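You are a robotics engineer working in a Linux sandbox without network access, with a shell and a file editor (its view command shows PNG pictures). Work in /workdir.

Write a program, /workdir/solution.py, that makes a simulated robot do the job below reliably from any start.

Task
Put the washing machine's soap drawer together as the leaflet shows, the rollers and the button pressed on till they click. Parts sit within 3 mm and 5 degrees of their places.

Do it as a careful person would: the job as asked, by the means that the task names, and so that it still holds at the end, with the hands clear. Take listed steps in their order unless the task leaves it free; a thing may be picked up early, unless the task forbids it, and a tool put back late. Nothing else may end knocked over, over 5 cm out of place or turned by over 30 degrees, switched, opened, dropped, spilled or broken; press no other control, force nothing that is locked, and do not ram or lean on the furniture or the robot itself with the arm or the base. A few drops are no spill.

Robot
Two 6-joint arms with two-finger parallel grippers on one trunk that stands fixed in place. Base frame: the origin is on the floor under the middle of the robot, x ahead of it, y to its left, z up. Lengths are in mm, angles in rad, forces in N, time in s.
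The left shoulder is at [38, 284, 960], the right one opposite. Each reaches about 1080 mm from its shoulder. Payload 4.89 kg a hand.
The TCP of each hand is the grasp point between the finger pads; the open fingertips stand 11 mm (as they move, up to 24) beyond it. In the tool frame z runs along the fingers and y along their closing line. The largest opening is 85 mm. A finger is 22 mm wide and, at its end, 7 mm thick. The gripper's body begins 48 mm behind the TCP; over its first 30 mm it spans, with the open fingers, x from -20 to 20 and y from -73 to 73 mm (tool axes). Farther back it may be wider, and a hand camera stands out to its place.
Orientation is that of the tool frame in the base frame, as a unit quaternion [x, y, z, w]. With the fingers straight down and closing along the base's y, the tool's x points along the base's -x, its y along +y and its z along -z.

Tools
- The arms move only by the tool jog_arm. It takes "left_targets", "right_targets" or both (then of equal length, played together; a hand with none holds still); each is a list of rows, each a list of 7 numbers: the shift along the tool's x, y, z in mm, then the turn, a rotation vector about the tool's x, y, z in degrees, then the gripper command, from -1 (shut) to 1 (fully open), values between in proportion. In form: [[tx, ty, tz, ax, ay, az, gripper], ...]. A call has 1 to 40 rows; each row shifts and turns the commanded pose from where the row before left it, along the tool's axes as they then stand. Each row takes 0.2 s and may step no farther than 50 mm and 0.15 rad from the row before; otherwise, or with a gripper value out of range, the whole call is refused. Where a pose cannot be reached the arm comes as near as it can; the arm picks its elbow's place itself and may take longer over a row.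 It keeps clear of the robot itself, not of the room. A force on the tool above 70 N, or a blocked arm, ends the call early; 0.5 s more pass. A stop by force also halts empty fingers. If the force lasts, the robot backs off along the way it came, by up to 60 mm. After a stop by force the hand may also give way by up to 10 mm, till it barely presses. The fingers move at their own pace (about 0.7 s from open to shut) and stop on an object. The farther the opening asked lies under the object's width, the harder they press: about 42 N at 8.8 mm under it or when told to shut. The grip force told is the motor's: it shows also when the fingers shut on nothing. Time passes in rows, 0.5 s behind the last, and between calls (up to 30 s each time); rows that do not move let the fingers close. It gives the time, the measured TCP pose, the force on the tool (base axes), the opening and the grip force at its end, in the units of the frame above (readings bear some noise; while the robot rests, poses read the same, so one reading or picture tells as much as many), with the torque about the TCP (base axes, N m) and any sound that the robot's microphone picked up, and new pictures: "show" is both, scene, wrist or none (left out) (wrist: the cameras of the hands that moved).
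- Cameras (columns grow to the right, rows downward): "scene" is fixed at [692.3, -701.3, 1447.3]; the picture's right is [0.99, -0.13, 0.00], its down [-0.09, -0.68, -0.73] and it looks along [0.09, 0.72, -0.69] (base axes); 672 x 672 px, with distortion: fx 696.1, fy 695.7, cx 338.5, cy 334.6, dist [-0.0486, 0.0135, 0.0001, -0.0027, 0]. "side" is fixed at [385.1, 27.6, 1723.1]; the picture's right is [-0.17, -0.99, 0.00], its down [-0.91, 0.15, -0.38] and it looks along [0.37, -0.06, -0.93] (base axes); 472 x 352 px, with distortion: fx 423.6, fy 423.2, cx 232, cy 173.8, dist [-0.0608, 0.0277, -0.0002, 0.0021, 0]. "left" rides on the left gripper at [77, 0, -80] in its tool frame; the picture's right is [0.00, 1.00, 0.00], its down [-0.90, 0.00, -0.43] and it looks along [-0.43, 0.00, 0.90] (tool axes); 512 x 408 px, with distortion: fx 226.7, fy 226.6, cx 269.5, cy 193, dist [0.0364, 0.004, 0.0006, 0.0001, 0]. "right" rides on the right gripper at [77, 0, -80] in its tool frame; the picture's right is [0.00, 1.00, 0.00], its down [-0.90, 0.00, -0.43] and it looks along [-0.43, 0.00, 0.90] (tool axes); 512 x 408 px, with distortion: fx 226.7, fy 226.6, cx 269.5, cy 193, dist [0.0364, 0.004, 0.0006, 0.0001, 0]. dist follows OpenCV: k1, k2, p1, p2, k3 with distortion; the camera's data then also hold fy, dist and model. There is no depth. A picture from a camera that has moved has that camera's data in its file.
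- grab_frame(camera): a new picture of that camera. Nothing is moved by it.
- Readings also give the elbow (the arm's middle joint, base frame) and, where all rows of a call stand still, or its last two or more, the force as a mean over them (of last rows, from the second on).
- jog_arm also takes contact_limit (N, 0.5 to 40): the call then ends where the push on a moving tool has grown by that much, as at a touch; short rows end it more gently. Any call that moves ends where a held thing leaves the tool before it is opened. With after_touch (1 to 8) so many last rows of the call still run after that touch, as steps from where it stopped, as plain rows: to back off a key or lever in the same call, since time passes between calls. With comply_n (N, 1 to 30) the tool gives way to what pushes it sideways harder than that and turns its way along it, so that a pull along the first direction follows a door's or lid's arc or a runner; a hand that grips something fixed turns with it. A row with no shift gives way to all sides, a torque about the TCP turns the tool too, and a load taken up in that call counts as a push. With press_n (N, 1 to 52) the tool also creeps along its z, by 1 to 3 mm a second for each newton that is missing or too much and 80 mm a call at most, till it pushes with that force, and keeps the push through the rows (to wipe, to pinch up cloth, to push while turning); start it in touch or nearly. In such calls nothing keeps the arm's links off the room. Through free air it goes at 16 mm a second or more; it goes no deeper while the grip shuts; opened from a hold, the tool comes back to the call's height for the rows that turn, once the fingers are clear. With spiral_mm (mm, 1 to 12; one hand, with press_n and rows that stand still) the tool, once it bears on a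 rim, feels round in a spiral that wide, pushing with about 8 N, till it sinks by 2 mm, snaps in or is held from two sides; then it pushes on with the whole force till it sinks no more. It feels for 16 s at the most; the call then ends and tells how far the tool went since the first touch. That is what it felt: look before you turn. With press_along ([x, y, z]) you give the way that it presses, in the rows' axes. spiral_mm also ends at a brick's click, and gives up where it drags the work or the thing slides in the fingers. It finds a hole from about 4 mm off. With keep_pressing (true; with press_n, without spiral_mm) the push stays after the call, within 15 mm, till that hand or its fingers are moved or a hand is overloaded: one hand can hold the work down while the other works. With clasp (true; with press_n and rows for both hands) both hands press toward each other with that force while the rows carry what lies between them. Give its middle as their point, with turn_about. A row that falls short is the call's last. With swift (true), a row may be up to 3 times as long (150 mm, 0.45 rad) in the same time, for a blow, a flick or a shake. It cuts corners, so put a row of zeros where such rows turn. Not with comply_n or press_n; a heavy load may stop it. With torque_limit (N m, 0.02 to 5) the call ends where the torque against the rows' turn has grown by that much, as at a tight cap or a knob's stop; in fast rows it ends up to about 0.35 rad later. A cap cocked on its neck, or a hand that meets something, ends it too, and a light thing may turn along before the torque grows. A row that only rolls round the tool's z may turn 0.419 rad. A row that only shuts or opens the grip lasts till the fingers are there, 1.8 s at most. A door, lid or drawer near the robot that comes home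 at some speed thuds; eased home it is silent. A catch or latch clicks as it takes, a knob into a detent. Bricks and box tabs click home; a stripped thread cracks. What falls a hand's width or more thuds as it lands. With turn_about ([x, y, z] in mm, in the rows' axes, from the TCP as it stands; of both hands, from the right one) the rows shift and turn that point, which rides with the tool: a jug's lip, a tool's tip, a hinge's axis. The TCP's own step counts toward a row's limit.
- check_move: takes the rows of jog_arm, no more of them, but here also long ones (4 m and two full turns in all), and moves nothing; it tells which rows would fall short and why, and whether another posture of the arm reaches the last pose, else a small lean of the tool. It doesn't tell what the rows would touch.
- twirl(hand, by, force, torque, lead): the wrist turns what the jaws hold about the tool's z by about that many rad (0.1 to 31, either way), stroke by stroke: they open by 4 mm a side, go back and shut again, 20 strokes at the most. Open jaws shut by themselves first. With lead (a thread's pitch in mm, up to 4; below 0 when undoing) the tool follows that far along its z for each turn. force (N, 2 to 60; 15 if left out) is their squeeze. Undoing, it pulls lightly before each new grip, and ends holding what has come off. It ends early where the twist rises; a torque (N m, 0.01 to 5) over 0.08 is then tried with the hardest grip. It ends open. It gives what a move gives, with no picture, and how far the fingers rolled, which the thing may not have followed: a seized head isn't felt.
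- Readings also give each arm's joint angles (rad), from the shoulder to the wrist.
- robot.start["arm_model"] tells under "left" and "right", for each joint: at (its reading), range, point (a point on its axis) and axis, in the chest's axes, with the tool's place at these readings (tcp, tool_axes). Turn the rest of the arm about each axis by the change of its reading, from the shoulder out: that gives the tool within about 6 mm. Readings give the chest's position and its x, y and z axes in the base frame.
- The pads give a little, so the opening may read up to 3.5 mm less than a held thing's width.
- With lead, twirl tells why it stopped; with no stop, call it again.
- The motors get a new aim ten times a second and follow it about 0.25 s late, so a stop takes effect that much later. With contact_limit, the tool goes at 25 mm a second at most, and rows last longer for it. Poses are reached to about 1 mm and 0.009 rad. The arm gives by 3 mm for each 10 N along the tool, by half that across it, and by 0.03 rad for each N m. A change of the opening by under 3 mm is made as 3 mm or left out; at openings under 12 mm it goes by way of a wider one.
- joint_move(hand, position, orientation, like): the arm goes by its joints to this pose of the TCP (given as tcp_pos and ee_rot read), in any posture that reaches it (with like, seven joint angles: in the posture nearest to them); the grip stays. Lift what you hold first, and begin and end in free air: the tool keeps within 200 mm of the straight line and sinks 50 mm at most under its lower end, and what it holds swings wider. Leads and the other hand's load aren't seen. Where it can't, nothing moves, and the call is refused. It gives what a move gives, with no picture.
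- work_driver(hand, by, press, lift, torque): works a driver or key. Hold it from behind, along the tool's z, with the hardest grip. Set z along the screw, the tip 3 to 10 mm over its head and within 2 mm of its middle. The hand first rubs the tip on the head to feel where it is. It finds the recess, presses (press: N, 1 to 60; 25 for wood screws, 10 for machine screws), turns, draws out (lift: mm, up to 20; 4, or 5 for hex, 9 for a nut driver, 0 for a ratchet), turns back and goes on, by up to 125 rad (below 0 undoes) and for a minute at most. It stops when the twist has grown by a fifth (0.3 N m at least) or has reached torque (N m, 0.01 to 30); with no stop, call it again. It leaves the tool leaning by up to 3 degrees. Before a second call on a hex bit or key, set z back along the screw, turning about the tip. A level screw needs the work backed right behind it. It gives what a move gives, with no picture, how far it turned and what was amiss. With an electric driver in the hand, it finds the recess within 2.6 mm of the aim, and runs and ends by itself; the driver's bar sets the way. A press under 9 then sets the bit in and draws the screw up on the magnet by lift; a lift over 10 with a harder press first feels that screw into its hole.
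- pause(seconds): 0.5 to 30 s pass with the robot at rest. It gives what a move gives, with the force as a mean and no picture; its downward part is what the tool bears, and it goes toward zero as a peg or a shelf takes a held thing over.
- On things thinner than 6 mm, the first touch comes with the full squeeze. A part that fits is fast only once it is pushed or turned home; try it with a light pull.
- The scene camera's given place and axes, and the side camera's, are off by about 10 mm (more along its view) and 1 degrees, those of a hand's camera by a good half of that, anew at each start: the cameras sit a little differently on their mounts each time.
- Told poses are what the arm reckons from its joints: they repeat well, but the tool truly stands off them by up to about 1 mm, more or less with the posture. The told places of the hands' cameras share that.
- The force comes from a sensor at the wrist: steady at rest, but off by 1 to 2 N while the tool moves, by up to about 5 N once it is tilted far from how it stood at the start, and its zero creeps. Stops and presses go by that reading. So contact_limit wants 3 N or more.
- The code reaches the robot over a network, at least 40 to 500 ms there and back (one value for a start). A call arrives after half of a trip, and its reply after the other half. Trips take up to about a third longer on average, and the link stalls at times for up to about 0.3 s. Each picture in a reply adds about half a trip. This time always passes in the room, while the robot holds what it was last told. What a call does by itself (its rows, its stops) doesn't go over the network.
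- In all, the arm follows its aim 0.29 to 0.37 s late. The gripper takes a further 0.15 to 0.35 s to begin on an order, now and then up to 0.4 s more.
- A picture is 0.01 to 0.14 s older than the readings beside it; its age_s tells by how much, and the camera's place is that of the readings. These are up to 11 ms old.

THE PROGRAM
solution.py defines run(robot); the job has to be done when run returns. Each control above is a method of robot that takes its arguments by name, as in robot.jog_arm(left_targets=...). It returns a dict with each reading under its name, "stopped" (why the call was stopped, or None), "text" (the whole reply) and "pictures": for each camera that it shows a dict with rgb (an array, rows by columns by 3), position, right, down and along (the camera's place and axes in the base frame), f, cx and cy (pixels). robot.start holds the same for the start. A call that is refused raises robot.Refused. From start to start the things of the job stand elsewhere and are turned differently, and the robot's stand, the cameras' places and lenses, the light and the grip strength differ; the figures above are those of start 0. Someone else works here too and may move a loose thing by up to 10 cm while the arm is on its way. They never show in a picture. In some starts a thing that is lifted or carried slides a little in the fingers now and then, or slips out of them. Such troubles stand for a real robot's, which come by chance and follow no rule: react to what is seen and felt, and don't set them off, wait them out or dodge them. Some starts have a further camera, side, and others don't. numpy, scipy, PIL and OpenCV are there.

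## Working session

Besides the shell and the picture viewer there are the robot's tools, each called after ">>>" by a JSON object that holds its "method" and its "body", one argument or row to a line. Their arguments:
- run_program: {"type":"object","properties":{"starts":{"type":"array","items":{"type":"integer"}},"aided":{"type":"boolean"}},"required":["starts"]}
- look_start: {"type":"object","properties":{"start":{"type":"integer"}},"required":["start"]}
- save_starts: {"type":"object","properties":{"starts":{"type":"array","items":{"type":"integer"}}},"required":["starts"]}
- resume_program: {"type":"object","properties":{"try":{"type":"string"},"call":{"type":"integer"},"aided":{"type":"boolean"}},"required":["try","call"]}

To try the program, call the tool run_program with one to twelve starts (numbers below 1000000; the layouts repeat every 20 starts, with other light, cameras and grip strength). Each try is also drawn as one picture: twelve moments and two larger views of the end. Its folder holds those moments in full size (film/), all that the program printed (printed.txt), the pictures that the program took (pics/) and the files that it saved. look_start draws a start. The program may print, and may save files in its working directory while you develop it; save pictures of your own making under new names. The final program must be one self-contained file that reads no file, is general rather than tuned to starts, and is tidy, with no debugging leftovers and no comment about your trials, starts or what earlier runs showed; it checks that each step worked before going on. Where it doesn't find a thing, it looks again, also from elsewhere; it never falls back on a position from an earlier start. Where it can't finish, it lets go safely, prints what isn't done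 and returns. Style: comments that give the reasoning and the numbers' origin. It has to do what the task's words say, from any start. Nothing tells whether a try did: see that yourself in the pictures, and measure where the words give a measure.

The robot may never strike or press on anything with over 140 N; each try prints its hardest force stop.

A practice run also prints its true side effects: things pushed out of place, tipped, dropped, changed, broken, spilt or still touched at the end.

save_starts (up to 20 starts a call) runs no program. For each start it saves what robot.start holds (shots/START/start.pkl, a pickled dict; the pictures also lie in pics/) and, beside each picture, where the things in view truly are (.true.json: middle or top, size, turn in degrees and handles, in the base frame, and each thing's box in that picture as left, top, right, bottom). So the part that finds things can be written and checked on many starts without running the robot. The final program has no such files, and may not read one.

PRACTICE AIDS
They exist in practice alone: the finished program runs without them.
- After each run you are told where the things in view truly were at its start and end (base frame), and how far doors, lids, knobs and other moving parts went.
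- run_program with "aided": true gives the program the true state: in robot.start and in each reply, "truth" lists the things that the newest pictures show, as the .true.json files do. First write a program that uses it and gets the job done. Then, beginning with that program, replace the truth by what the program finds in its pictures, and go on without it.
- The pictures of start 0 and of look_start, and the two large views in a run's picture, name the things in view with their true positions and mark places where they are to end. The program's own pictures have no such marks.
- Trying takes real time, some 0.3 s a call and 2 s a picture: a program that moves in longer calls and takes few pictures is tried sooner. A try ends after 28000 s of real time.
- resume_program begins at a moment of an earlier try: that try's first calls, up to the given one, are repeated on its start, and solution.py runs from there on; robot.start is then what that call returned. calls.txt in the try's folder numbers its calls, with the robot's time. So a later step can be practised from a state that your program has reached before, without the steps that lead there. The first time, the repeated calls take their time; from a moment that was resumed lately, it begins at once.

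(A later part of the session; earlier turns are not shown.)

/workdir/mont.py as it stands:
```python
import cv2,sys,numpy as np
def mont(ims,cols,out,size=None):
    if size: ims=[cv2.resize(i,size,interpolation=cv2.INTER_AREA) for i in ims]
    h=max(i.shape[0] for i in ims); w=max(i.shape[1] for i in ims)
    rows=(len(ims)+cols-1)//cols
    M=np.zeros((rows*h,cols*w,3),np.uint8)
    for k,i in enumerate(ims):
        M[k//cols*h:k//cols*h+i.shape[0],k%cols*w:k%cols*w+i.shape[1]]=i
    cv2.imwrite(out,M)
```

```bash
cd /workdir && cat src/d_search.py src/f_bench.py
```

```text
def ramp(values, low, high):
    return np.clip((values - low) / (high - low), 0, 1)


def closeness(shape, pose, view):
    """From 0 to 1, how near the shape's edges lie to steps in colour. It is steadier than a fit's quality."""
    _, _, misses, heights = measure_edges(shape, pose, view, 3)
    return float(np.mean(np.exp(-(misses / 1.6) ** 2) * ramp(heights, 3, 9))) if len(misses) else 0.0


def colour_share(rgb, colour):
    """From 0 to 1, how well pixels suit a colour. The bands are wide, as light and cameras vary."""
    hsv = cv2.cvtColor(rgb.reshape(-1, 1, 3) / np.float32(255), cv2.COLOR_RGB2HSV).reshape(rgb.shape)
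    hue, saturation, value = np.moveaxis(hsv, -1, 0)

    def near(middle, width):
        # Overexposure cuts off the strongest channel, which shifts the hue.
        return ramp(np.abs((hue - middle + 180) % 360 - 180) - 20 * ramp(value, 0.94, 0.99), width + 10, width)

    if colour == "blue":
        return near(212, 18) * ramp(saturation, 0.18, 0.32)
    if colour == "pink":
        return near(332, 22) * ramp(saturation, 0.06, 0.16)
    if colour == "orange":
        return near(30, 18) * ramp(saturation, 0.35, 0.6) * ramp(value, 0.2, 0.4)
    if colour == "green":
        return near(135, 30) * ramp(saturation, 0.1, 0.22)
    if colour == "black":
        return ramp(value, 0.62, 0.42) * ramp(saturation * value, 0.14, 0.08)
    if colour == "grey":
        return ramp(saturation, 0.32, 0.2) * ramp(value, 0.1, 0.2) * ramp(value, 0.95, 0.8)
    dull_tray = near(135, 30) * ramp(saturation, 0.18, 0.28)
    return ramp(saturation * value, 0.22, 0.13) * ramp(saturation, 0.4, 0.28) * ramp(value, 0.25, 0.45) * (1 - dull_tray)


DIRECTIONS = 8


def evidence(views, colour, xs, ys, z, doubt=0.2):
    """The views laid onto the plane at height z: a map for each edge direction, and one of colour.

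    Only what really lies at that height falls on the same spot from every viewpoint. doubt counts
    like so many blank views, and thereby against spots that few views show.
    """
    grid = np.stack(np.broadcast_arrays(xs[None, :], ys[:, None], z), -1)
    total = np.zeros((DIRECTIONS + 1, *grid.shape[:2]), np.float32)
    seen_by = np.full(grid.shape[:2], doubt, np.float32)
    for view in views:
        coarse = grid[::3, ::3]
        seen = view.shows(coarse.reshape(-1, 3)).reshape(coarse.shape[:2]).astype(np.float32)
        if not seen.any():
            continue
        pixels = view.project(grid)
        seen = cv2.resize(seen, grid.shape[1::-1])
        seen *= np.linalg.norm(grid - view.camera[:3, 3], axis=2) < view.sample(pixels, view.range) + 3
        flat = view.sample(pixels, cv2.GaussianBlur(view.rgb, (0, 0), 0.6))
        dx, dy = cv2.Sobel(flat, -1, 1, 0) / 4, cv2.Sobel(flat, -1, 0, 1) / 4
        xx, yy, xy = (dx * dx).sum(2), (dy * dy).sum(2), (dx * dy).sum(2)
        strength = ramp(np.sqrt(xx + yy), 8, 45) / (xx + yy + 1e-6) * (1 - view.sample(pixels, view.explained))
        for k in range(DIRECTIONS):
            double = 2 * np.pi * k / DIRECTIONS
            agreement = np.maximum((yy - xx) * math.cos(double) - 2 * xy * math.sin(double), 0)
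            total[k] += seen * cv2.GaussianBlur(strength * agreement ** 2 / (xx + yy + 1e-6), (3, 3), 0.6)
        total[-1] += seen * colour_share(flat, colour)
        seen_by += seen
    return total / seen_by


def template(shape, rest):
    """The shape as seen from above, lying as in rest: points, their weights, and the edge points' directions."""
    eye = apply(inv(rest), apply(rest, shape.middle) + 600 * UP)
    chosen = shape.edges_seen(eye)
    chosen = chosen[np.abs(shape.tangents[chosen] @ rest[2, :3]) < 0.8]
    chosen = chosen[::max(1, len(chosen) // 90)]
    edges, tangents = apply(rest, shape.points[chosen]), shape.tangents[chosen] @ rest[:3, :3].T
    skin = apply(rest, shape.skin_seen(eye))
    skin = skin[::max(1, len(skin) // 20)]
    # The colour should stop at the outline, so it counts against a match a little way outside.
    corners, outward = apply(rest, shape.corners), ring(1, 0, count=16)
    outside = corners[(corners @ outward.T).argmax(0)] + 9 * outward
    outside[:, 2] = corners[:, 2].max()
    weights = [np.full(len(group), share / len(group))
               for group, share in ((edges, 0.65), (skin, 0.35), (outside, -0.35))]
    return np.vstack([edges, skin, outside]), np.concatenate(weights), np.arctan2(tangents[:, 1], tangents[:, 0])


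class Matches:
    """How well a shape matches the views at each place of a grid over the area (x0, x1, y0, y1).

    rests are ways to lie on the bench, each with the yaws to try; they are also tried at so many
    heights, 4 mm apart.
    """

    def __init__(self, shape, colour, rests, views, area, cell, heights=1, doubt=0.2):
        templates = [template(shape, rest) for rest, _ in rests]
        everything = np.vstack([points for points, _, _ in templates])
        margin = int(np.hypot(*everything[:, :2].T).max() / cell) + 2
        xs = np.arange(area[0] - margin * cell, area[1] + (margin + 1) * cell, cell)
        ys = np.arange(area[2] - margin * cell, area[3] + (margin + 1) * cell, cell)
        rows, columns = len(ys) - 2 * margin, len(xs) - 2 * margin
        top = everything[:, 2].max()
        levels = np.unique(np.round((everything[:, 2, None] - top) / 4) + np.arange(heights))
        maps = np.stack([evidence(views, colour, xs, ys, top + 4 * level, doubt) for level in levels], 1)
        self.cell, self.corner = cell, np.array([xs[margin], ys[margin]])
        self.poses, self.scores, self.levels = [], [], []
        for (rest, yaws), (points, weights, angles) in zip(rests, templates):
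            layers = np.searchsorted(levels, np.round((points[:, 2] - top) / 4))
            for yaw in yaws:
                cells = np.round(apply(turn(z=yaw), points)[:, :2] / cell).astype(int) + margin
                channels = np.full(len(points), -1)
                channels[:len(angles)] = np.round((angles / np.pi + yaw / 180) * DIRECTIONS) % DIRECTIONS
                score = np.zeros((heights, rows, columns), np.float32)
                for (column, row), layer, channel, weight in zip(cells, layers, channels, weights.astype(np.float32)):
                    score += weight * maps[channel, layer:layer + heights, row:row + rows, column:column + columns]
                self.poses.append(turn(z=yaw) @ rest)
                self.scores.append(score.max(0))
                self.levels.append(score.argmax(0).astype(np.uint8))

    def best(self, count, taken=(), apart=12.0, variants=1, least=0.15):
        """So many variants at each of the count best places, off the ground that the (shape, pose) in taken stand on."""
        best = np.max(self.scores, 0)
        for shape, pose in taken:
            outline = (apply(pose, shape.corners)[:, :2] - self.corner) / self.cell
            outline = cv2.convexHull(outline.round().astype(np.int32))
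            cv2.polylines(cv2.fillConvexPoly(best, outline, 0), [outline], True, 0, int(14 / self.cell))
        found = []
        while len(found) < count * variants and best.max() > least:
            cells = np.argwhere(best > 0)
            peak = np.unravel_index(best.argmax(), best.shape)
            rows, columns = cells[np.linalg.norm(cells - peak, axis=1) < apart / self.cell].T
            scores = np.array([score[rows, columns] for score in self.scores])
            for k in np.argsort(-scores.max(1))[:variants]:
                row, column = rows[scores[k].argmax()], columns[scores[k].argmax()]
                x, y = self.corner + self.cell * np.array([column, row])
                found.append(shift(x, y, 4.0 * self.levels[k][row, column]) @ self.poses[k])
            best[rows, columns] = 0
        return found


def find_trays(views, area, table):
    """(shape, pose) of the big green rectangles, each with its x about ahead."""
    xs, ys = np.arange(area[0] - 60, area[1] + 60, 2.0), np.arange(area[2] - 60, area[3] + 60, 2.0)
    green = (evidence(views, "green", xs, ys, table + 10)[-1] > 0.25).astype(np.uint8)
    green = cv2.morphologyEx(cv2.medianBlur(green, 3), cv2.MORPH_CLOSE, np.ones((5, 5)))
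    trays = []
    for outline in cv2.findContours(green, cv2.RETR_EXTERNAL, cv2.CHAIN_APPROX_NONE)[0]:
        middle, size, angle = cv2.minAreaRect((outline[:, 0] * 2 + [xs[0], ys[0]]).astype(np.float32))
        quarters = round(angle / 90)
        if min(size) > 150:
            trays.append((tray(*np.roll(size, quarters) / 2 + 1), shift(*middle, table) @ turn(z=angle - 90 * quarters)))
    return trays


def colour_match(shape, colour, pose, views, others=()):
    """How well the shape's visible faces have the colour."""
    shares = []
    for view in views:
        points = apply(pose, shape.skin_seen(apply(inv(pose), view.camera[:3, 3])))
        points = points[view.shows(points, others)]
        if len(points):
            shares.append(colour_share(view.sample(view.project(points)[None]), colour)[0])
    return float(np.concatenate(shares).mean()) if shares else 0.0


def surround_match(shape, colour, pose, views):
    """How much of the ground just outside the shape's outline has the colour too."""
    shares = [np.zeros(1)]
    for view in views:
        outline = cv2.convexHull(view.project(apply(pose, shape.corners)).round().astype(np.int32))
        band = cv2.polylines(np.zeros(view.rgb.shape[:2], np.uint8), [outline], True, 1, 13)
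        cv2.polylines(cv2.fillConvexPoly(band, outline, 0), [outline], True, 0, 5)
        if band.any():
            shares.append(colour_share(view.rgb[band > 0], colour))
    return float(np.concatenate(shares).mean())


def solve_mount(hand, sightings):
    """Sets the hand's camera mount from (view, shell pose in that camera's frame) pairs.

    The shell stands still and level, so the right mount is the one under which all sightings
    agree. Returns the shell's pose and by how much (mm) each sighting is left in disagreement.
    """
    view, local = sightings[-1]
    rough = view.camera @ local

    def unpack(x):
        return shift(*x[:3]) @ turn(*x[3:6]), shift(*x[6:9]) @ turn(z=x[9])

    def disagreements(x):
        mount, shell = unpack(x)
        return np.array([step_between(shell, view.told @ mount @ local, SHELL.middle) for view, local in sightings])

    def residuals(x):
        # A sighting is good to about 0.3 mm and 0.1 degrees; a mount is off by some mm and under a degree.
        return np.r_[(disagreements(x) / [0.3, 0.3, 0.3, 0.1, 0.1, 0.05]).ravel(), x[:6] / [6, 6, 10, 0.7, 0.7, 0.7]]

    start = np.r_[hand.mount[:3, 3], rotvec(hand.mount), rough[:3, 3], yaw_of(rough)]
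    solution = least_squares(residuals, start, loss="soft_l1").x
    hand.mount, shell = unpack(solution)
    return shell, np.linalg.norm(disagreements(solution)[:, :3], axis=1)


# ---------------------------------------------------------------------------
# Where things are
# ---------------------------------------------------------------------------

BENCH = (540.0, 1020.0, -520.0, 640.0)  # the part of the bench that the arms can work on: x0, x1, y0, y1
CLEAR = 88.0  # height of the way across it: the tallest thing, the panel on its tray, is 72 high


def around(place, reach):
    return place[0] - reach, place[0] + reach, place[1] - reach, place[1] + reach


def labels_match(pose, views):
    """How well the pockets' floors show their colours, which tells the shell's front from its rear."""
    shares = []
    for view in views:
        for colour, x in POCKETS.items():
            points = apply(pose, box(x + np.linspace(-18, 18, 5), np.linspace(-13, 13, 4), (FLOOR + 1,)))
            points = points[view.shows(points, [(SHELL, pose)])]
            if len(points):
                shares.append(colour_share(view.sample(view.project(points)[None]), colour)[0])
    return float(np.concatenate(shares).mean()) if shares else 0.0


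class Bench:
    """The two hands and what they know about the things before them."""

    def __init__(self, robot):
        self.hands = [Hand(robot, "left"), Hand(robot, "right")]
        self.shell = Shell("shell", "white")
        self.trays, self.holders = [], []
        self.snags = []  # (where a thing stood, shape, pose): unseen things that the fingertips met beside it
        self.parts = leaflet_order(self.shell)
        self.sweeps = 0

    def solids(self, *but):
        """(shape, pose) of all that has been found."""
        return [(thing.shape, thing.pose) for thing in [self.shell] + self.parts
                if thing.pose is not None and thing not in but]

    def obstacles(self, thing):
        """(shape, pose) of all that a hand has to keep clear of when it handles the thing."""
        snags = [snag for place, *snag in self.snags if np.linalg.norm(place - thing.pose[:3, 3]) < 3]
        return self.solids(thing) + self.trays + self.holders + snags

    def set_pose(self, thing, pose):
        """Notes a thing's pose; what is fitted in it goes along."""
        for part in self.parts:
            if part.fitted and part.host is thing:
                self.set_pose(part, pose @ inv(thing.pose) @ part.pose)
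        thing.pose = pose

    def park(self, hand):
        """Out of the other arm's way, and off the bench."""
        rest = posed((520, 470 * hand.side, 1000))
        if np.abs(hand.aim - rest).max() > 5:
            hand.move(*hand.route(rest, 900))

    def nearest_hand(self, point):
        return min(self.hands, key=lambda hand: np.linalg.norm(point - hand.base))

    def use(self, hand):
        """Gives the hand the whole bench to itself."""
        for other in self.hands:
            if other is not hand:
                self.park(other)

    def travel(self, hand, goal, load=((0, 0, 35),)):
        """The way to the goal on which the hand and its load (corners in the tool frame) pass over everything."""
        corners = np.vstack([hand_shape(hand.width).corners, ARM.corners, load])
        hang = max(-(corners @ pose[2, :3]).min() for pose in [hand.aim] + hand.steps(hand.aim, goal))
        return hand.route(goal, hand.table + CLEAR + hang)

    def sweep(self, hand):
        """Pictures of the hand's half of the bench from five places, other ones each time."""
        self.use(hand)
        hand.opening = OPEN
        ys = (450, 400, 270, 140, 80) if hand.side > 0 else (-380, -340, -230, -110, -50)
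        inward = (0, 70, -50)[self.sweeps // 2 % 3] * hand.side
        self.sweeps += 1
        return [hand.look(*hand.route(hand.within_reach(posed((x, y - inward, 980))), 900))
                for x, y in zip((640, 860, 760, 640, 850), ys)]

    def look_round(self, hand, point, height):
        """Pictures of the point from four sides."""
        self.use(hand)
        poses = [hand.viewing(point, posed(point, yaw, lean), hand.table + height, slant=6)
                 for yaw, lean in ((40, (-18, -8, 0)), (0, (0, -24, 0)), (-40, (18, -8, 0)), (0, (0, 8, 0)))]
        return [hand.look(*hand.route(pose, pose[2, 3])) for pose in poses]

    def look_at(self, place, height):
        """The same with the nearest hand, which has to be empty."""
        hand = self.nearest_hand(place)
        hand.opening = OPEN
        return self.look_round(hand, place, height)

    def fit_shell(self, guess, views, sigma, reaches=(5, 3, 2)):
        contents = [(part.shape, guess @ inv(self.shell.pose) @ part.pose) for part in self.parts if part.fitted]
        return Fit(SHELL, guess, views, sigma, reaches, contents)

    def sight_shell(self, view):
        """The shell's fit in one picture, wherever it stands and even if the camera's mount is unknown, or None."""
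        sigma = (15, 15, 15, 1.5, 1.5, 5)
        fits = [self.fit_shell(guess @ turn(z=flip), [view], sigma)
                for guess in Matches(SHELL, "white", [(shift(z=TABLE), range(0, 360, 3))], [view], BENCH, 2.5).best(2)
                for flip in (0, 180)]
        if not fits:
            return None
        # The long walls match almost as well when shifted along themselves.
        best = max(fits, key=lambda fit: fit.quality + 0.3 * labels_match(fit.pose, [view]))
        best = max((self.fit_shell(best.pose @ shift(x=x), [view], sigma) for x in (-12, 0, 12)),
                   key=lambda fit: fit.quality)
        return best if best.quality > 0.55 and best.count > 200 and labels_match(best.pose, [view]) > 0.4 else None

    def calibrate(self, hand, views):
        """Finds the shell in the pictures, then sees it from all round to learn the camera's mount.

        Returns whether the sightings agree; they don't if the shell was moved meanwhile.
        """
        sighted = [(fit.quality * fit.count, fit.pose, view) for view in views for fit in [self.sight_shell(view)] if fit]
        sightings, misses = [], np.zeros(0)
        if sighted:
            _, self.shell.pose, view = max(sighted, key=lambda entry: entry[0])
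            sightings.append((view, inv(view.camera) @ self.shell.pose))
        if self.shell.pose is None:
            return False
        # Rolling the hand shows the mount's errors across the fingers, leaning it those along them.
        for yaw, lean in ((0, (0, -22, 0)), (0, (20, 0, 0)), (0, (-20, 0, 0)), (0, (0, 14, 0)),
                          (65, (0, -10, 0)), (120, (0, -10, 0)), (-65, (0, -10, 0)), (-120, (0, -10, 0))):
            middle = apply(self.shell.pose, SHELL.middle)
            view = hand.look(hand.viewing(middle, posed(middle, yaw * hand.side, lean), 910, slant=6))
            fit = self.fit_shell(self.shell.pose, [view], (10, 10, 10, 1.5, 1.5, 2), (10, 6, 3, 2))
            if fit.quality < 0.6:
                fit = self.sight_shell(view)
            if fit:
                sightings.append((view, inv(view.camera) @ fit.pose))
                self.shell.pose, misses = solve_mount(hand, sightings)
        note("calib", hand.name, misses, self.shell.pose, hand.mount)
        if np.sum(misses < 1.5) < 7 or misses.max() > 4:
            hand.mount = np.eye(4)
            return False
        hand.table = self.shell.pose[2, 3]
        return True

    def survey(self):
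        """Calibrates both cameras, and finds the shell, the trays and the parts."""
        views = []
        for hand in self.hands:
            for _ in range(4):
                sweep = self.sweep(hand)
                if self.calibrate(hand, sweep):
                    break
            else:
                raise Trouble("the shell was not found")
            views += sweep
        self.find_loose(views)
        self.holders = [(HOLDER, part.pose) for part in self.parts if part.shape is PLATE and part.pose is not None]

    def refit_shell(self, views):
        """Refines the shell's pose, level on the bench. Returns whether it is still about where it was."""
        guess = shift(*self.shell.pose[:2, 3], views[0].hand.table) @ turn(z=yaw_of(self.shell.pose))
        fit = self.fit_shell(guess, views, (3, 3, 0.2, 0.05, 0.05, 1.5))
        if fit.quality < 0.75:
            wider = self.fit_shell(guess, views, (8, 8, 0.2, 0.05, 0.05, 4), (14, 8, 5, 3, 2))
            fit = wider if wider.quality > fit.quality + 0.05 else fit
        note("shell", fit.quality, fit.count, step_between(self.shell.pose, fit.pose, SHELL.middle))
        if fit.quality > 0.6:
            self.set_pose(self.shell, fit.pose)
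        return fit.quality > 0.6

    def find_shell(self, hand):
        """Looks for a shell that has been moved."""
        for height in (220, 280):
            views = self.look_round(hand, apply(self.shell.pose, SHELL.middle), height)
            fits = [fit for fit in map(self.sight_shell, views) if fit]
            note("find shell", [(f.quality, f.count, f.pose) for f in fits])
            if fits:
                self.set_pose(self.shell, max(fits, key=lambda fit: fit.quality).pose)
                if self.refit_shell(views):
                    return
        raise Trouble("the shell was not found")

    def fit(self, thing, guess, views, slack=4.0):
        """The thing's fit near the guess, with a merit that also counts its colour.

        It is taken to stand level, unless a tilt (it may rest on a tray's rim) fits clearly better.
        """
        middle = apply(guess, thing.shape.middle)
        others = [(shape, pose) for shape, pose in self.solids(thing)
                  if np.linalg.norm(apply(pose, shape.middle) - middle) < shape.radius + thing.shape.radius + 60]
        outline = apply(guess, thing.shape.points[::7])
        views = sorted(views, key=lambda view: np.linalg.norm(view.camera[:3, 3] - middle)
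                       / (view.shows(outline, others).mean() + 0.01))[:5]
        angle = min(8.0, math.degrees(slack / thing.shape.radius))
        fit = Fit(thing.shape, guess, views, (slack, slack, 3, 0.05, 0.05, angle), (5, 3, 2), others)
        if isinstance(thing, Part) and fit.quality > 0.2:
            tilted = Fit(thing.shape, fit.pose, views, (3, 3, 3, 8, 8, 4), (4, 3, 2), others)
            if tilted.quality > fit.quality + 0.04 and np.linalg.norm(rotvec(tilted.pose @ inv(fit.pose))[:2]) > 3:
                fit = tilted
        return self.rate(thing, fit, views, others)

    def rate(self, thing, fit, views, others):
        """Gives the fit a merit from 0 to 1: it needs edges in place, enough of them, and its colour within them."""
        fit.colour = colour_match(thing.shape, thing.colour, fit.pose, views, others)
        fit.merit = (fit.quality * min(1.0, fit.colour / 0.55) * min(1.0, fit.count / 30)
                     * (1 - 0.5 * surround_match(thing.shape, thing.colour, fit.pose, views)))
        return fit

    def overlaps(self, part, pose, solids, share=0.04):
        """Whether more than that share of the part would take up the room of one of the solids."""
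        inside = apply(pose, part.shape.skin - 1.4 * part.shape.skin_normals)
        return any(np.mean(shape.depth(apply(inv(other), inside)) > 0) > share for shape, other in solids)

    def can_lie(self, part, pose, table):
        """Whether the part would rest on something without sinking into it. The trays are known less well."""
        points = apply(pose, np.vstack([part.shape.points, part.shape.skin]))
        height, solids = points[:, 2].min() - table, self.solids(part)
        gaps = [-shape.depth(apply(inv(other), points)).max() for shape, other in solids + self.trays + self.holders]
        return (height > -3 and min(height, *gaps) < 3
                and not self.overlaps(part, pose, solids) and not self.overlaps(part, pose, self.trays, 0.1))

    def search(self, part, views, area):
        """All fits of the part standing upright on the bench or a tray in the area, the best first."""
        big, solids = part.shape.radius > 60, self.solids(part)
        yaws = np.arange(0, 360 / part.fold, 2 if big else 6) if part.fold < ROUND else [0]
        rests = [(shift(z=views[0].hand.table + FLOOR / 2), yaws)]
        guesses = Matches(part.shape, part.colour, rests, views, area, 2.5 if big else 1.5).best(2 if big else 8, solids)
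        if part.fold == 1:
            guesses += [guess @ turn(z=180) for guess in guesses]
        fits = [self.fit(part, guess, views) for guess in guesses]
        return sorted((fit for fit in fits if not self.overlaps(part, fit.pose, solids)), key=lambda fit: -fit.merit)

    def search_fallen(self, part, views, area):
        """The best fit of the part in the area, lying or leaning in any way and on anything."""
        shape, table, solids = part.shape, views[0].hand.table, self.solids(part)
        for view in views:
            view.explain(solids + self.trays + self.holders)
        step, rests = 45 if shape.radius < 20 else 18, []
        for tilt in range(0, 181, step):
            on_end = tilt % 180 == 0
            for spin in [0] if on_end else np.arange(0, 360 / part.fold, 22.5):
                rest = turn(y=tilt) @ turn(z=spin) @ shift(*-shape.middle)
                yaws = np.arange(0, 360 / part.fold if on_end else 360, min(step, 30))
                rests.append((shift(z=table - lowest(shape, rest)) @ rest, yaws))
        matches = Matches(shape, part.colour, rests, views, area, np.clip(shape.radius / 13, 1.5, 5), heights=15, doubt=2)
        guesses = matches.best(6, apart=max(shape.radius / 2, 12), variants=8, least=0.08)
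        guesses += [shift(z=z) @ part.home for z in range(0, part.entry + 4, 6)]

        def fit_from(guess):
            fit = self.rate(part, Fit(shape, guess, views, (6, 6, 6, 15, 15, 15), (7, 4, 3, 2), solids), views, solids)
            fit.merit *= part.is_in_line(fit.pose) or self.can_lie(part, fit.pose, table)
            return fit

        fits = [fit_from(guess) for guess in guesses]
        for _ in range(2):
            # Parallel edges hold a fit in the wrong place, and some parts look much the same from both ends.
            for fit in sorted(fits, key=lambda fit: -fit.merit)[:2]:
                nudges = np.kron(np.diag([4, 4, 5, 12, 12, 12]), [[1], [-1]])
                fits += [fit_from(nudged(fit.pose, nudge, apply(fit.pose, shape.middle))) for nudge in nudges]
                fits += [fit_from(fit.pose @ nudged(np.eye(4), np.r_[0, 0, 0, flip], shape.middle))
                         for flip in (90 * X, 180 * X, 270 * X, 180 * Y)]
        # Of fits in one place that are about as good, the true one accounts for the most edges.
        best = max(fits, key=lambda fit: fit.merit)
        return max((fit for fit in fits if fit.merit >= 0.85 * best.merit
                    and np.linalg.norm(step_between(best.pose, fit.pose, shape.middle)[:3]) < 15),
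                   key=lambda fit: fit.count * (fit.quality - 0.5))

    def find_loose(self, views):
        """Finds the trays and all parts that are still to be fitted."""
        self.trays = find_trays(views, BENCH, self.shell.pose[2, 3])
        loose = [part for part in self.parts if not part.fitted]
        for part in loose:
            part.pose = None
        # Big and brightly coloured parts first: their holes and walls could pass for the small plain ones.
        for part in sorted(loose, key=lambda part: (part.colour in ("grey", "black") or part.shape is TUBE,
                                                    -len(part.shape.skin))):
            fits = self.search(part, views, BENCH)
            note("find", part.name, [(f.merit, f.quality, f.colour, f.count, f.pose) for f in fits[:2]])
            if fits and fits[0].merit > 0.35:
                part.pose = fits[0].pose

    def find_fallen(self, part, place):
        """The part's pose near the place, however it lies, or None. A find has to hold up in a closer look."""
        for height, reach, quality in ((200, 130, 0.55), (150, 15, 0.6)):
            views = self.look_at(place, height)
            if np.linalg.norm(place - self.shell.pose[:3, 3]) < 160 and not self.refit_shell(views):
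                self.find_shell(views[0].hand)
            fit = self.search_fallen(part, views, around(place, reach))
            note("fallen", part.name, fit.merit, fit.quality, fit.colour, fit.count, apply(fit.pose, part.shape.middle), tilt_of(fit.pose), fit.pose[:3, 2])
            if fit.merit < 0.33 or fit.quality < quality:
                return None
            place = apply(fit.pose, part.shape.middle)
        # A round part is given the spin at which the fingers close on it level.
        return fit.pose @ turn(z=math.degrees(math.atan2(fit.pose[2, 1], fit.pose[2, 0])) * (part.fold == ROUND))

    def look_for(self, part):
        """Looks for a loose part round the place where it was last, then all over the bench.

        It may have been moved by up to 10 cm. One that no hand has lifted is first looked for standing upright.
        """
        last, part.pose = part.pose, None
        place = part.home[:3, 3] if last is None else np.r_[last[:2, 3], TABLE + 20]
        if last is not None and not part.astray:
            fits = self.search(part, self.look_at(place, 200), around(place, 130))
            note("look for", part.name, [(f.merit, f.quality, f.colour, f.count, f.pose) for f in fits[:2]])
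            if fits and fits[0].merit > 0.5:
                part.pose = fits[0].pose
        for _ in range(2):
            if part.pose is None and not part.astray:
                self.find_loose([view for hand in self.hands for view in self.sweep(hand)])
        grid = box((660, 840), range(-400, 601, 200), (TABLE + 20,))
        for spot in [place] + sorted(grid, key=lambda spot: np.linalg.norm(spot - place)):
            if part.pose is None:
                part.astray, part.pose = True, self.find_fallen(part, spot)
        return part.pose is not None
```

```bash
cd /workdir && cat src/h_job.py
```

```text
# ---------------------------------------------------------------------------
# The job
# ---------------------------------------------------------------------------

ATTEMPTS = 9  # for each part; one that has fallen on its head takes up to four moves
HARDEST_PUSH = 57.0  # N: push fits take 45 at most, and the robot stops by itself at 70
# Millimetres aside for one try after another that ends on a rim; the tightest fits leave under 1 mm of play.
OFFSETS = ((0, 0), (0, 0), (1, 0), (-1, 0), (0, 1), (0, -1), (1.2, 1.2), (-1.2, -1.2), (1.2, -1.2), (-1.2, 1.2))


class Load:
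    """A thing in a hand. held is its pose in the tool frame, origin the pose that it was taken from."""

    def __init__(self, thing, plan):
        self.thing, self.hand, self.width = thing, plan.hand, plan.width
        self.origin = thing.pose @ plan.turn
        # Shutting pads centre and square the thing, but leave it where it is within their plane.
        missed = step_between(np.eye(4), inv(self.hand.tool) @ self.origin @ plan.grasp, np.zeros(3))
        self.held = self.taken = nudged(inv(plan.grasp), missed * [1, 0, 1, 0, 1, 0], np.zeros(3))

    @property
    def pose(self):
        return self.hand.tool @ self.held

    @property
    def corners(self):
        return apply(self.held, self.thing.shape.corners)

    @property
    def is_held(self):
        """The pads give by up to 3.5 mm; on nothing they shut further."""
        return max(self.width - 4.5, 1.5) < self.hand.width < self.width + 1.5

    def check(self):
        if not self.is_held:
            raise Trouble("it is not in the fingers")

    def tool_for(self, pose):
        return pose @ inv(self.held)

    def look(self, *poses, **options):
        """Takes a picture like Hand.look, and finds in it how the thing sits in the fingers now."""
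        view = self.hand.look(*poses, **options)
        self.check()
        pads = np.array([0, 0, tip_of(self.width) - 4])
        down = unit(-view.tool[2, :3] * [1, 0, 1])
        axes = view.tool[:3, :3] @ np.c_[np.cross(Y, down), Y, down]

        def fit_from(slide, pitch, sigma):
            # Between flat pads a thing can only slide in their plane and pitch about the closing line.
            guess = view.tool @ nudged(self.taken, np.r_[slide * down, 0, pitch, 0], pads)
            pose = Fit(self.thing.shape, guess, [view], sigma, axes=axes).pose
            return closeness(self.thing.shape, pose, view), inv(view.tool) @ pose

        score, held = fit_from(0, 0, (0.4, 0.4, 0.5, 0.3, 0.3, 0.3))
        if score < 0.88:
            # Freer fits score up to 0.1 better by chance alone; after a real slide they gain twice that.
            better, slid = max((fit_from(slide, pitch, (1, 0.4, 2, 0.4, 3, 0.4))
                                for slide in (-4, 0, 4, 8) for pitch in range(-12, 13, 6)), key=lambda fit: fit[0])
            note("   other", better - score, step_between(self.taken, slid, apply(inv(self.taken), pads)))
            if better > score + 0.12:
                note("SLID")
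                score, held = better, slid
                self.taken = slid
        note("held", score, step_between(self.taken, held, apply(inv(self.taken), pads)), view.width)
        self.held = held
        view.in_the_way.append((self.thing.shape, view.tool @ self.held, 0.5))
        return view


class Job(Bench):

    def __init__(self, robot):
        super().__init__(robot)
        self.load = None

    def take(self, thing, plan):
        """Looks at the thing from close by, twice, and shuts the fingers on it."""
        hand, grasp = plan.hand, plan.turn @ plan.grasp
        self.use(hand)
        hand.opening = OPEN
        # The pads come down within their own plane, from where the open hand is clear of everything.
        goal = thing.pose @ grasp
        upward = UP - goal[2, 1] * goal[:3, 1]
        upward /= upward[2]
        rise = apply(thing.pose, thing.shape.corners)[:, 2].max() + 30 - goal[2, 3]
        while clearance(shift(*rise * upward) @ goal, OPEN, self.obstacles(thing), hand.table) < 5:
            rise += 5
        above = shift(*rise * upward)
        if thing.astray:  # it has just been seen from eight places, which tells more than these two would
            hand.move(*self.travel(hand, hand.within_reach(above @ goal)))
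        else:
            far = hand.viewing(apply(goal, [0, 0, tip_of(plan.width)]), goal, hand.table + 125, slant=14)
            views = [hand.look(*self.travel(hand, far))]
            self.confirm(thing, views)
            views.append(hand.look(*self.travel(hand, hand.within_reach(above @ thing.pose @ grasp))))
            self.confirm(thing, views)
        goal, hand.opening = thing.pose @ grasp, plan.width + 2 * GAP
        hand.move(above @ goal, rest=3)
        if hand.move(goal, speed=25, contact_limit=5) and hand.tool[2, 3] > goal[2, 3] + 2:
            note("met", step_between(goal, hand.tool, np.zeros(3)), hand.force)
            beyond = box((-11, 11), (hand.width / 2, hand.width / 2 + 7), tip_of(hand.width) + np.array([0, 20]))
            self.snags.append((thing.pose[:3, 3], Shape(mirrored(beyond)), hand.tool))
            raise Trouble("the fingers met something")
        hand.grip(plan.width - 10)  # from 8.8 mm under the width on, the fingers press their hardest
        note("gripped", hand.width, hand.force, step_between(goal, hand.tool, np.zeros(3)))
        self.load = Load(thing, plan)
        self.load.check()
        thing.astray = True
        return self.load

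    def confirm(self, thing, views):
        """Refines the thing's pose, provided that the newest picture shows it where it was."""
        newest = self.fit(thing, thing.pose, views[-1:])
        note("confirm", newest.merit, newest.quality, newest.count, newest.pose)
        moved = np.linalg.norm((newest.pose - thing.pose)[:2, 3])
        if newest.merit < 0.42 or len(views) > 1 and moved > 2.5:
            raise Trouble("it is not where it was")
        self.set_pose(thing, self.fit(thing, newest.pose, views).pose if len(views) > 1 else newest.pose)

    def lift(self, load):
        """Straight up, slowly at first, then a look at how the part is held."""
        hand = load.hand
        height = hand.table + CLEAR - lowest(load.thing.shape, load.pose)
        hand.rise(20, speed=50)
        load.look(hand.within_reach(shift(z=height - 20) @ hand.aim))

    def let_go(self):
        load, self.load = self.load, None
        load.hand.relax()
        load.thing.pose = load.pose
        load.hand.grip(max(load.width, load.hand.width) + 2 * GAP)
        load.hand.rise(45)

    def set_down(self, load, pose):
        """Lowers the load to the pose till it bears, and lets it go."""
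        hand, goal = load.hand, load.tool_for(pose)
        if np.linalg.norm(hand.aim[:3, 3] - goal[:3, 3]) > 4:
            load.look(*self.travel(hand, shift(z=25) @ goal, load.corners))
            hand.move(shift(z=22) @ load.tool_for(pose), speed=40)
            hand.move(shift(z=-2) @ load.tool_for(pose), speed=15, contact_limit=4)
        load.thing.astray = not load.is_held or tilt_of(pose) > 5 or lowest(load.thing.shape, pose) > hand.table + 8
        self.let_go()

    def turn_for(self, load, pose, spare=0):
        """Which way round to put the load in this pose, as it is held now, and how far above it to let go."""
        _, like, short = best_turn(load.hand, load.thing, pose, inv(load.held), (load.width + 2 * GAP, load.width),
                                   self.obstacles(load.thing), spare, margin=0)
        note("seat", _, short)
        if like is None:
            raise Trouble("it can't be put there as it is held")
        return like, short

    def free_hands(self):
        """After trouble: puts back what hangs in a hand, lets go of what stands, and takes the hands straight up."""
        load = self.load
        if load and load.is_held and load.thing is not self.shell and not load.thing.is_in_line(load.pose):
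            self.set_down(load, load.origin)
        elif load:
            self.let_go()
        for hand in self.hands:
            if hand.aim[2, 3] < hand.table + CLEAR + 30:
                hand.rise(hand.table + CLEAR + 35 - hand.aim[2, 3])

    def draw_shell_nearer(self):
        """Slides the shell 4 cm toward the robot if its far end is hard to reach.

        That is so where the pins take fingers pitched by over 16 degrees, or the panel a stretched arm.
        """
        panel = self.parts[-1]
        note("reach", [plan_press(self, part)[0].cost for part in self.parts if part.clicks])
        if (max(plan_press(self, part)[0].cost for part in self.parts if part.clicks) < 2.3
                and (panel.pose is None or plan_move(self, panel, panel.pose, panel.home).cost < AWKWARD)):
            return
        others = self.obstacles(self.shell)

        def room(pose):
            return min([8] + [-shape.depth(apply(inv(other) @ pose, SHELL.points)).max() for shape, other in others])

        for _ in range(2):
            goal = max((shift(-40, y) @ self.shell.pose for y in (0, 10, -10)), key=room)
            plan = plan_move(self, self.shell, self.shell.pose, goal)
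            note("draw", room(goal), goal, plan.cost)
            if not plan.hand or room(goal) < 2:
                return
            load = None
            try:
                load = self.take(self.shell, plan)
                load.hand.move(load.tool_for(goal), speed=25, contact_limit=15)
            except Trouble as trouble:
                print("shell: %s" % trouble)
            self.free_hands()
            self.find_shell(plan.hand)
            if load:
                return

    def share_out(self, part):
        """Of two like parts that are still loose, gives each seat the one that is easier to bring there."""
        def effort(which):
            return min(plan_move(self, which, which.pose, which.home).cost, 2 * AWKWARD)

        for twin in self.parts:
            if twin is not part and part.is_like(twin) and twin.pose is not None and not twin.fitted and not part.astray:
                before = effort(part) + effort(twin)
                part.pose, twin.pose = twin.pose, part.pose
                if effort(part) + effort(twin) >= before:
                    part.pose, twin.pose = twin.pose, part.pose

    def line_up(self, load, seat):
        """Brings the part over its seat and looks from two heights. Returns whether the shell is there."""
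        part, hand = load.thing, load.hand

        def over(height):
            return hand.within_reach(load.tool_for(shift(z=height) @ part.host.pose @ seat))

        high = max(part.entry + 15, hand.table + CLEAR - part.home[2, 3])
        if not self.refit_shell([load.look(*self.travel(hand, over(high), load.corners))]):
            return False
        view = load.look(over(part.entry + 5), speed=25, contact_limit=6)
        if hand.reply["stopped"]:
            view = load.look(shift(z=10) @ hand.aim, speed=40)
        if not self.refit_shell([view]):
            return False
        if part.host is not self.shell:
            # An insert has about a millimetre of play in its pocket.
            others = self.solids(part.host, part)
            fit = Fit(part.host.shape, part.host.pose, [view], (1, 1, 0.3, 0.1, 0.1, 1.5), (3, 2), others)
            note("host", fit.quality, fit.count, inv(self.shell.pose) @ fit.pose)
            if fit.quality > 0.5:
                self.set_pose(part.host, fit.pose)
        return True

    def lower(self, load, goal, short):
        """Lowers the part toward the goal and pushes it in. Returns whether it got past the rims."""
        part, hand = load.thing, load.hand

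        def height():
            return load.pose[2, 3] - goal[2, 3]

        hand.move(load.tool_for(shift(z=max(height(), part.entry + 4)) @ goal), speed=25, rest=3)
        idle, clicks = hand.force, hand.clicks
        touched = hand.move(load.tool_for(shift(z=short or -2) @ goal), speed=15, contact_limit=6)
        note("lowered", touched, inv(goal) @ load.pose, hand.force - idle, hand.reply["stopped"])
        load.check()
        if height() > part.guided:
            hand.push(idle, part.probe, lambda: height() < part.guided)
        if height() > max(part.guided, short + 1) and not self.is_wedged(hand, idle):
            note("on a rim", inv(goal) @ load.pose)
            hand.rise(part.entry + 5 - height(), speed=40)
            return False
        if touched or not short:
            hand.push(idle, part.firm, lambda: height() < (short or -1.5) or hand.clicks > clicks)
        note("pushed", inv(goal) @ load.pose)
        part.clicked = hand.clicks > clicks
        return True

    def is_wedged(self, hand, idle):
        """Whether the held part sticks in the shell. If so, the shell's weight (3 N) is felt on a slight lift."""
        hand.relax()
        hand.move(shift(z=3.5) @ hand.aim, speed=20, rest=3)
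        wedged = hand.force[2] - idle[2] < -1.9
        note("wedged?", hand.force - idle)
        if wedged:
            hand.move(shift(z=-3.5) @ hand.aim, speed=20, rest=1)
        return wedged

    def place(self, load):
        """Puts the held part into its seat, a little to one side or another if it comes down on a rim."""
        part, hand = load.thing, load.hand
        for offset in OFFSETS:
            like, short = self.turn_for(load, part.home, part.spare)
            if not self.line_up(load, part.seat @ like):
                self.find_shell(hand)
            elif self.lower(load, shift(*offset) @ part.home @ like, short):
                self.let_go()
                part.fitted = True
                return
        raise Trouble("it does not go in")

    def inspect(self, part, hand):
        """Looks at a fitted part from two sides. Returns how far it stands above its seat."""
        self.use(hand)
        hand.opening = OPEN
        middle = apply(part.home, part.shape.middle)
        views = [hand.look(*self.travel(hand, hand.viewing(middle, hand.aim, hand.table + 130, slant=slant)))
                 for slant in (32, 5)]
        if not self.refit_shell(views):
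            self.find_shell(hand)
            raise Trouble("the shell was moved")
        height = part.pose[2, 3] - part.home[2, 3]
        fit = max((Fit(part.shape, shift(z=z) @ part.home, views, (2, 2, 4, 3, 3, 3), (6, 3, 2), self.solids(part))
                   for z in sorted({0, round(max(height, 0)), *range(5, part.entry, 5)})),
                  key=lambda fit: fit.quality - 0.003 * abs(fit.pose[2, 3] - part.home[2, 3]))
        colour = colour_match(part.shape, part.colour, fit.pose, views, self.solids(part))
        note("inspect", fit.quality, colour, fit.count, step_between(part.home, fit.pose, part.shape.middle))
        if fit.quality < 0.45 or colour < 0.3 or not part.is_in_line(fit.pose):
            part.fitted = False
            raise Trouble("it is not on its seat")
        part.pose = fit.pose
        return step_between(part.home, fit.pose, part.shape.middle)[2]

    def touch(self, hand, goal):
        """Sets the fingertips down on something that is about at the goal. Returns the idle force."""
        hand.move(shift(z=hand.aim[2, 3] - goal[2, 3]) @ goal, rest=3)
        idle = hand.force
        if not hand.move(shift(z=-7) @ goal, speed=17, contact_limit=4):
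            raise Trouble("the fingertips found nothing to press on")
        note("touch", hand.name, goal, hand.tool[2, 3] - goal[2, 3])
        return idle

    def press(self, part):
        """Presses the part home from above with the fingertips. Returns the hand and the height that it felt."""
        plan, hold = plan_press(self, part)
        hand = plan.hand
        if not hand:
            raise Trouble("it can't be reached")
        self.use(hand)
        hand.opening = 0
        view = hand.look(*self.travel(hand, shift(z=max(part.entry + 10, 30)) @ part.home @ plan.turn @ plan.grasp))
        if not self.refit_shell([view]):
            self.find_shell(hand)
            raise Trouble("the shell was moved")
        if hold:
            wall = self.shell.pose @ hold.grasp
            hold.hand.opening = 0
            hold.hand.move(*self.travel(hold.hand, shift(z=30) @ wall))
            idle_on_wall = self.touch(hold.hand, wall)
        goal, clicks = part.home @ plan.turn @ plan.grasp, hand.clicks
        idle = self.touch(hand, goal)
        if hold:  # only now, as a stop at a touch takes the load off both arms
            hold.hand.push(idle_on_wall, 7, lambda: hold.hand.tool[2, 3] < wall[2, 3] - 3)

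        def height():
            return hand.tool[2, 3] - goal[2, 3]

        if part.clicks:
            hand.push(idle, HARDEST_PUSH, lambda: height() < -3 or hand.clicks > clicks)
            part.clicked = hand.clicks > clicks or hand.force[2] - idle[2] > HARDEST_PUSH and height() < 0.8
        else:
            hand.push(idle, HARDEST_PUSH, lambda: height() < 0.6)
            hand.push(idle, min(hand.force[2] - idle[2] + 8, HARDEST_PUSH), lambda: height() < -2)
        felt = height()
        note("pressed", felt, hand.force - idle, hand.clicks - clicks)
        hand.relax()
        hand.rise(40)
        return hand, felt

    def see_home(self, part, hand):
        """Checks a part that has been put in, and presses on it if it stands high or has not clicked."""
        height = self.inspect(part, hand)
        if height > 1.8 or part.clicks and not part.clicked:
            hand, felt = self.press(part)
            height = self.inspect(part, hand)
            # The touch gauges the height better than the camera does.
            if felt > 2 or height > 3.5 or part.clicks and not part.clicked:
                raise Trouble("it is not home")

    def fit_in(self, part):
        """Puts the part in and sees it home. After trouble it looks how things stand and goes on from there."""
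        hand, part.done = self.nearest_hand(part.home[:3, 3]), False
        for attempt in range(ATTEMPTS):
            try:
                self.free_hands()
                if not part.fitted and (attempt or part.pose is None):
                    if not self.look_for(part):
                        print("%s: it was not found" % part.name)
                        break
                    part.fitted = part.is_in_line(part.pose)
                if not part.fitted:
                    self.share_out(part)
                    plan, stopover = plan_way(self, part)
                    note("=====", part.name, plan.hand.name, plan.cost, plan.grasp, stopover)
                    hand, load = plan.hand, self.take(part, plan)
                    self.lift(load)
                    if stopover is not None:
                        self.set_down(load, stopover @ self.turn_for(load, shift(z=3) @ stopover)[0])
                        continue
                    self.place(load)
                self.see_home(part, hand)
                part.done = True
                return
            except Trouble as trouble:
                print("%s: %s" % (part.name, trouble))
                note("TROUBLE", part.name, trouble)
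        raise Trouble("gave up on the " + part.name)

    def look_over(self):
        """Looks at the whole drawer once more. A part that no longer shows on its seat is seen to again."""
        views = self.look_at(apply(self.shell.pose, SHELL.middle), 160)
        if not self.refit_shell(views):
            self.find_shell(views[0].hand)
        # The covers hide the inserts and the tubes, and can only lie right if those do.
        for part in self.parts:
            if part.shape not in (INSERT, TUBE):
                fit = Fit(part.shape, part.home, views, (2, 2, 3, 3, 3, 3), (4, 3, 2), self.solids(part))
                note("over", part.name, fit.quality, fit.count, step_between(part.home, fit.pose, part.shape.middle))
                if fit.quality < 0.45 or fit.pose[2, 3] > part.home[2, 3] + 4 or not part.is_in_line(fit.pose):
                    self.fit_in(part)

    def assemble(self):
        self.survey()
        self.draw_shell_nearer()
        for part in self.parts:
            self.fit_in(part)
        self.look_over()

    def withdraw(self):
        """Ends with empty hands, well clear of the bench."""
        for _ in range(3):
            try:
                self.free_hands()
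                for hand in self.hands:
                    self.park(hand)
                return
            except Trouble as trouble:
                print(trouble)


def run(robot):
    job = Job(robot)
    try:
        job.assemble()
    except Trouble as trouble:
        print("Stopped: %s." % trouble)
    job.withdraw()
    missing = [part.name for part in job.parts if not part.done]
    print("Not done: %s." % ", ".join(missing) if missing else "The soap drawer is put together.")
```

```bash
cd /workdir && cat t25.py p2.sh mg.py pv.py; ls runs; ls /tmp/after 2>/dev/null | head -30; nproc
```

```text
from dev import *
import json,re,dev
from pv import files
def replay(run):
    D=pickle.load(open(f'/workdir/runs/{run}/D.pkl','rb'));fr=FakeRobot();fr.start=pickle.load(open('/workdir/shots/0/start.pkl','rb'))
    b=Job(fr);hs={h.name:h for h in b.hands};off={}
    for n,h in hs.items():
        h.mount=D['mounts'][n];h.table=D['shell0'][2,3];off[n]=inv(View(fr.start['pictures'][n],h,h.tool,85).told)@h.tool
    F=files(run)
    def view(i,w=85):
        p=json.load(open(F[i][:-3]+'json'));p['rgb']=cv2.imread(F[i])[:,:,::-1];n=F[i].split('_')[-1][:-4]
        told=View(p,hs[n],np.eye(4),w).told;return View(p,hs[n],told@off[n],w)
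    b.shell.pose=D['shell0'];return b,view
if __name__=='__main__':
  mod,rem=int(sys.argv[1]),int(sys.argv[2])
  for k,r in enumerate(sorted(glob.glob('/workdir/runs/028*'))):
    if k%mod!=rem: continue
    run=r.split('/')[-1];b,view=replay(run);N=[]
    dev.note=lambda *a:N.append(a)
    b.find_loose([view(i) for i in [*range(5),*range(13,18)]]);s=run[9:]+' find'
    for _,name,fits in N:
        other=[f[0] for f in fits[1:] if np.linalg.norm(f[4][:2,3]-fits[0][4][:2,3])>3 or name=='panel' and abs(f[4][0,0]-fits[0][4][0,0])>1]
        s+=' %s %d/%d'%(name[:2]+name.split()[-1][:2],100*fits[0][0],100*max(other+[0]))
    print(s);C={};part=None
    for l in open(r+'/log.txt'):
        w=l.split()
        if w[1]=='=====': part=[p for p in b.parts if l.split('===== ')[1].startswith(p.name)][0]
        if w[1]=='confirm' and part and float(w[2])>0.2:
            x,y,z,yaw=map(float,re.search(r'<(\S+) (\S+) (\S+) yaw (\S+)',l).groups());old=part.pose
            for p in b.parts[:b.parts.index(part)]: p.pose=None
            twins=[p for p in b.parts if p.is_like(part)]
            for p in twins: p.pose=None
            C.setdefault(part.name[:2]+part.name.split()[-1][:2],[]).append(b.fit(part,shift(x,y,z)@turn(z=yaw),[view(int(w[0][1:-1]))]).merit)
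    print(run[9:],'conf',' '.join('%s %d'%(k,100*min(v)) for k,v in C.items()),flush=True)
#!/bin/bash
export OMP_NUM_THREADS=1 OPENBLAS_NUM_THREADS=1; s=$1; shift
python3 $s 2 0 "$@" > /tmp/o0 2>&1 &  python3 $s 2 1 "$@" > /tmp/o1 2>&1; wait; cat /tmp/o0 /tmp/o1 | sort -n
import glob,re,sys,collections,numpy as np
S=collections.defaultdict(list)
for pre in sys.argv[1:]:
  for f in sorted(glob.glob(f'runs/{pre}*/log.txt')):
    run=f.split('start')[1].split('/')[0];part=''
    for l in open(f):
        w=l.replace('(',' ').replace(')',' ').split()
        kind=lambda s:[k for k in ('tube','insert','cover','comb','flap','roller','button','panel','shell') if k in s][0]
        if w[1]=='=====': part=kind(l.split('<')[0])+(' p' if 'pink' in l and 'tube' not in l else '')
        elif w[1]=='draw': part='shell'
        elif w[1]=='confirm' and float(w[2])>0.2: S['confirm '+part].append((float(w[2]),run))
        elif w[1]=='shell': S['shell'].append((float(w[2]),run))
        elif w[1]=='inspect': S['inspect q '+part].append((float(w[2]),run));S['inspect c '+part].append((float(w[3]),run))
        elif w[1]=='over': S['over '+kind(l)].append((float([x for x in w if re.match(r'^\d\.\d\d$',x)][0]),run))
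        elif w[1]=='find' and w[2]!='shell':
            m=re.findall(r'\((\d\.\d\d) ',l);k=kind(l.split('(')[0])
            if m: S['find '+k].append((float(m[0]),run))
            if len(m)>1 and not any(t in l for t in ('tube in the pink','left roller')): S['false '+k].append((-float(m[1]),run))
        elif w[1]=='calib': 
            m=[float(x) for x in re.search(r'\[([^\]]*)\]',l.split('calib')[1]).group(1).split()];S['calib 7th'].append((-sorted(m+[9]*7)[6],run));S['calib max'].append((-max(m+[0]),run))
for k in sorted(S):
    v=sorted(S[k]);seen={}
    for x,r in v: seen.setdefault(r,x)
    print('%-20s n %4d med %.2f  worst'%(k,len(v),abs(v[len(v)//2][0])),' '.join('%.2f(%s)'%(abs(x),r) for r,x in list(seen.items())[:4]))
import glob,cv2,sys,json,numpy as np
from mont import mont
def files(run): return [f for f in sorted(glob.glob(f'/workdir/runs/{run}/pics/*.png'),key=lambda f:int(f.split('/')[-1].split('_')[0])) if not f.split('/')[-1].startswith('000')]
if __name__=='__main__':
    ims=[]
    for a in sys.argv[1:]:
        run,i=a.split(':');f=files(glob.glob(f'/workdir/runs/*{run}')[-1].split('/')[-1])[int(i)]
        ims.append(np.ascontiguousarray(cv2.imread(f)[::-1,::-1]))
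    mont(ims,3,'/workdir/v/a.png')
002_start2
003_start0
004_start12
005_start12
006_start1
006_start15
006_start9
007_start12
008_start12
009_start12
010_start12
011_start12
012_start12
013_start12
014_start103
014_start104
014_start109
014_start118
015_start103
016_start100
016_start101
016_start102
016_start105
016_start106
016_start107
016_start108
016_start110
016_start111
016_start123
017_start101
017_start110
017_start111
017_start123
018_start112
018_start113
018_start114
018_start115
018_start116
018_start117
018_start119
018_start121
018_start124
018_start129
018_start130
018_start138
019_start119
019_start129
019_start149
019_start158
020_start2000
020_start2101
020_start2202
020_start2303
020_start2404
020_start2505
020_start2606
020_start2707
020_start2808
020_start2910
020_start3014
020_start3115
021_start0
021_start1
021_start106
021_start111
021_start12
021_start15
021_start2
021_start4
022_start200
022_start201
022_start203
022_start205
023_start3115
023_start3216
024_start3115
025_start3115
026_start201
026_start205
026_start207
026_start210
027_start201
028_start4001
028_start4102
028_start4203
028_start4304
028_start4405
028_start4506
028_start4607
028_start4708
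028_start4809
028_start4910
028_start5011
028_start5112
/tmp/after
2
```

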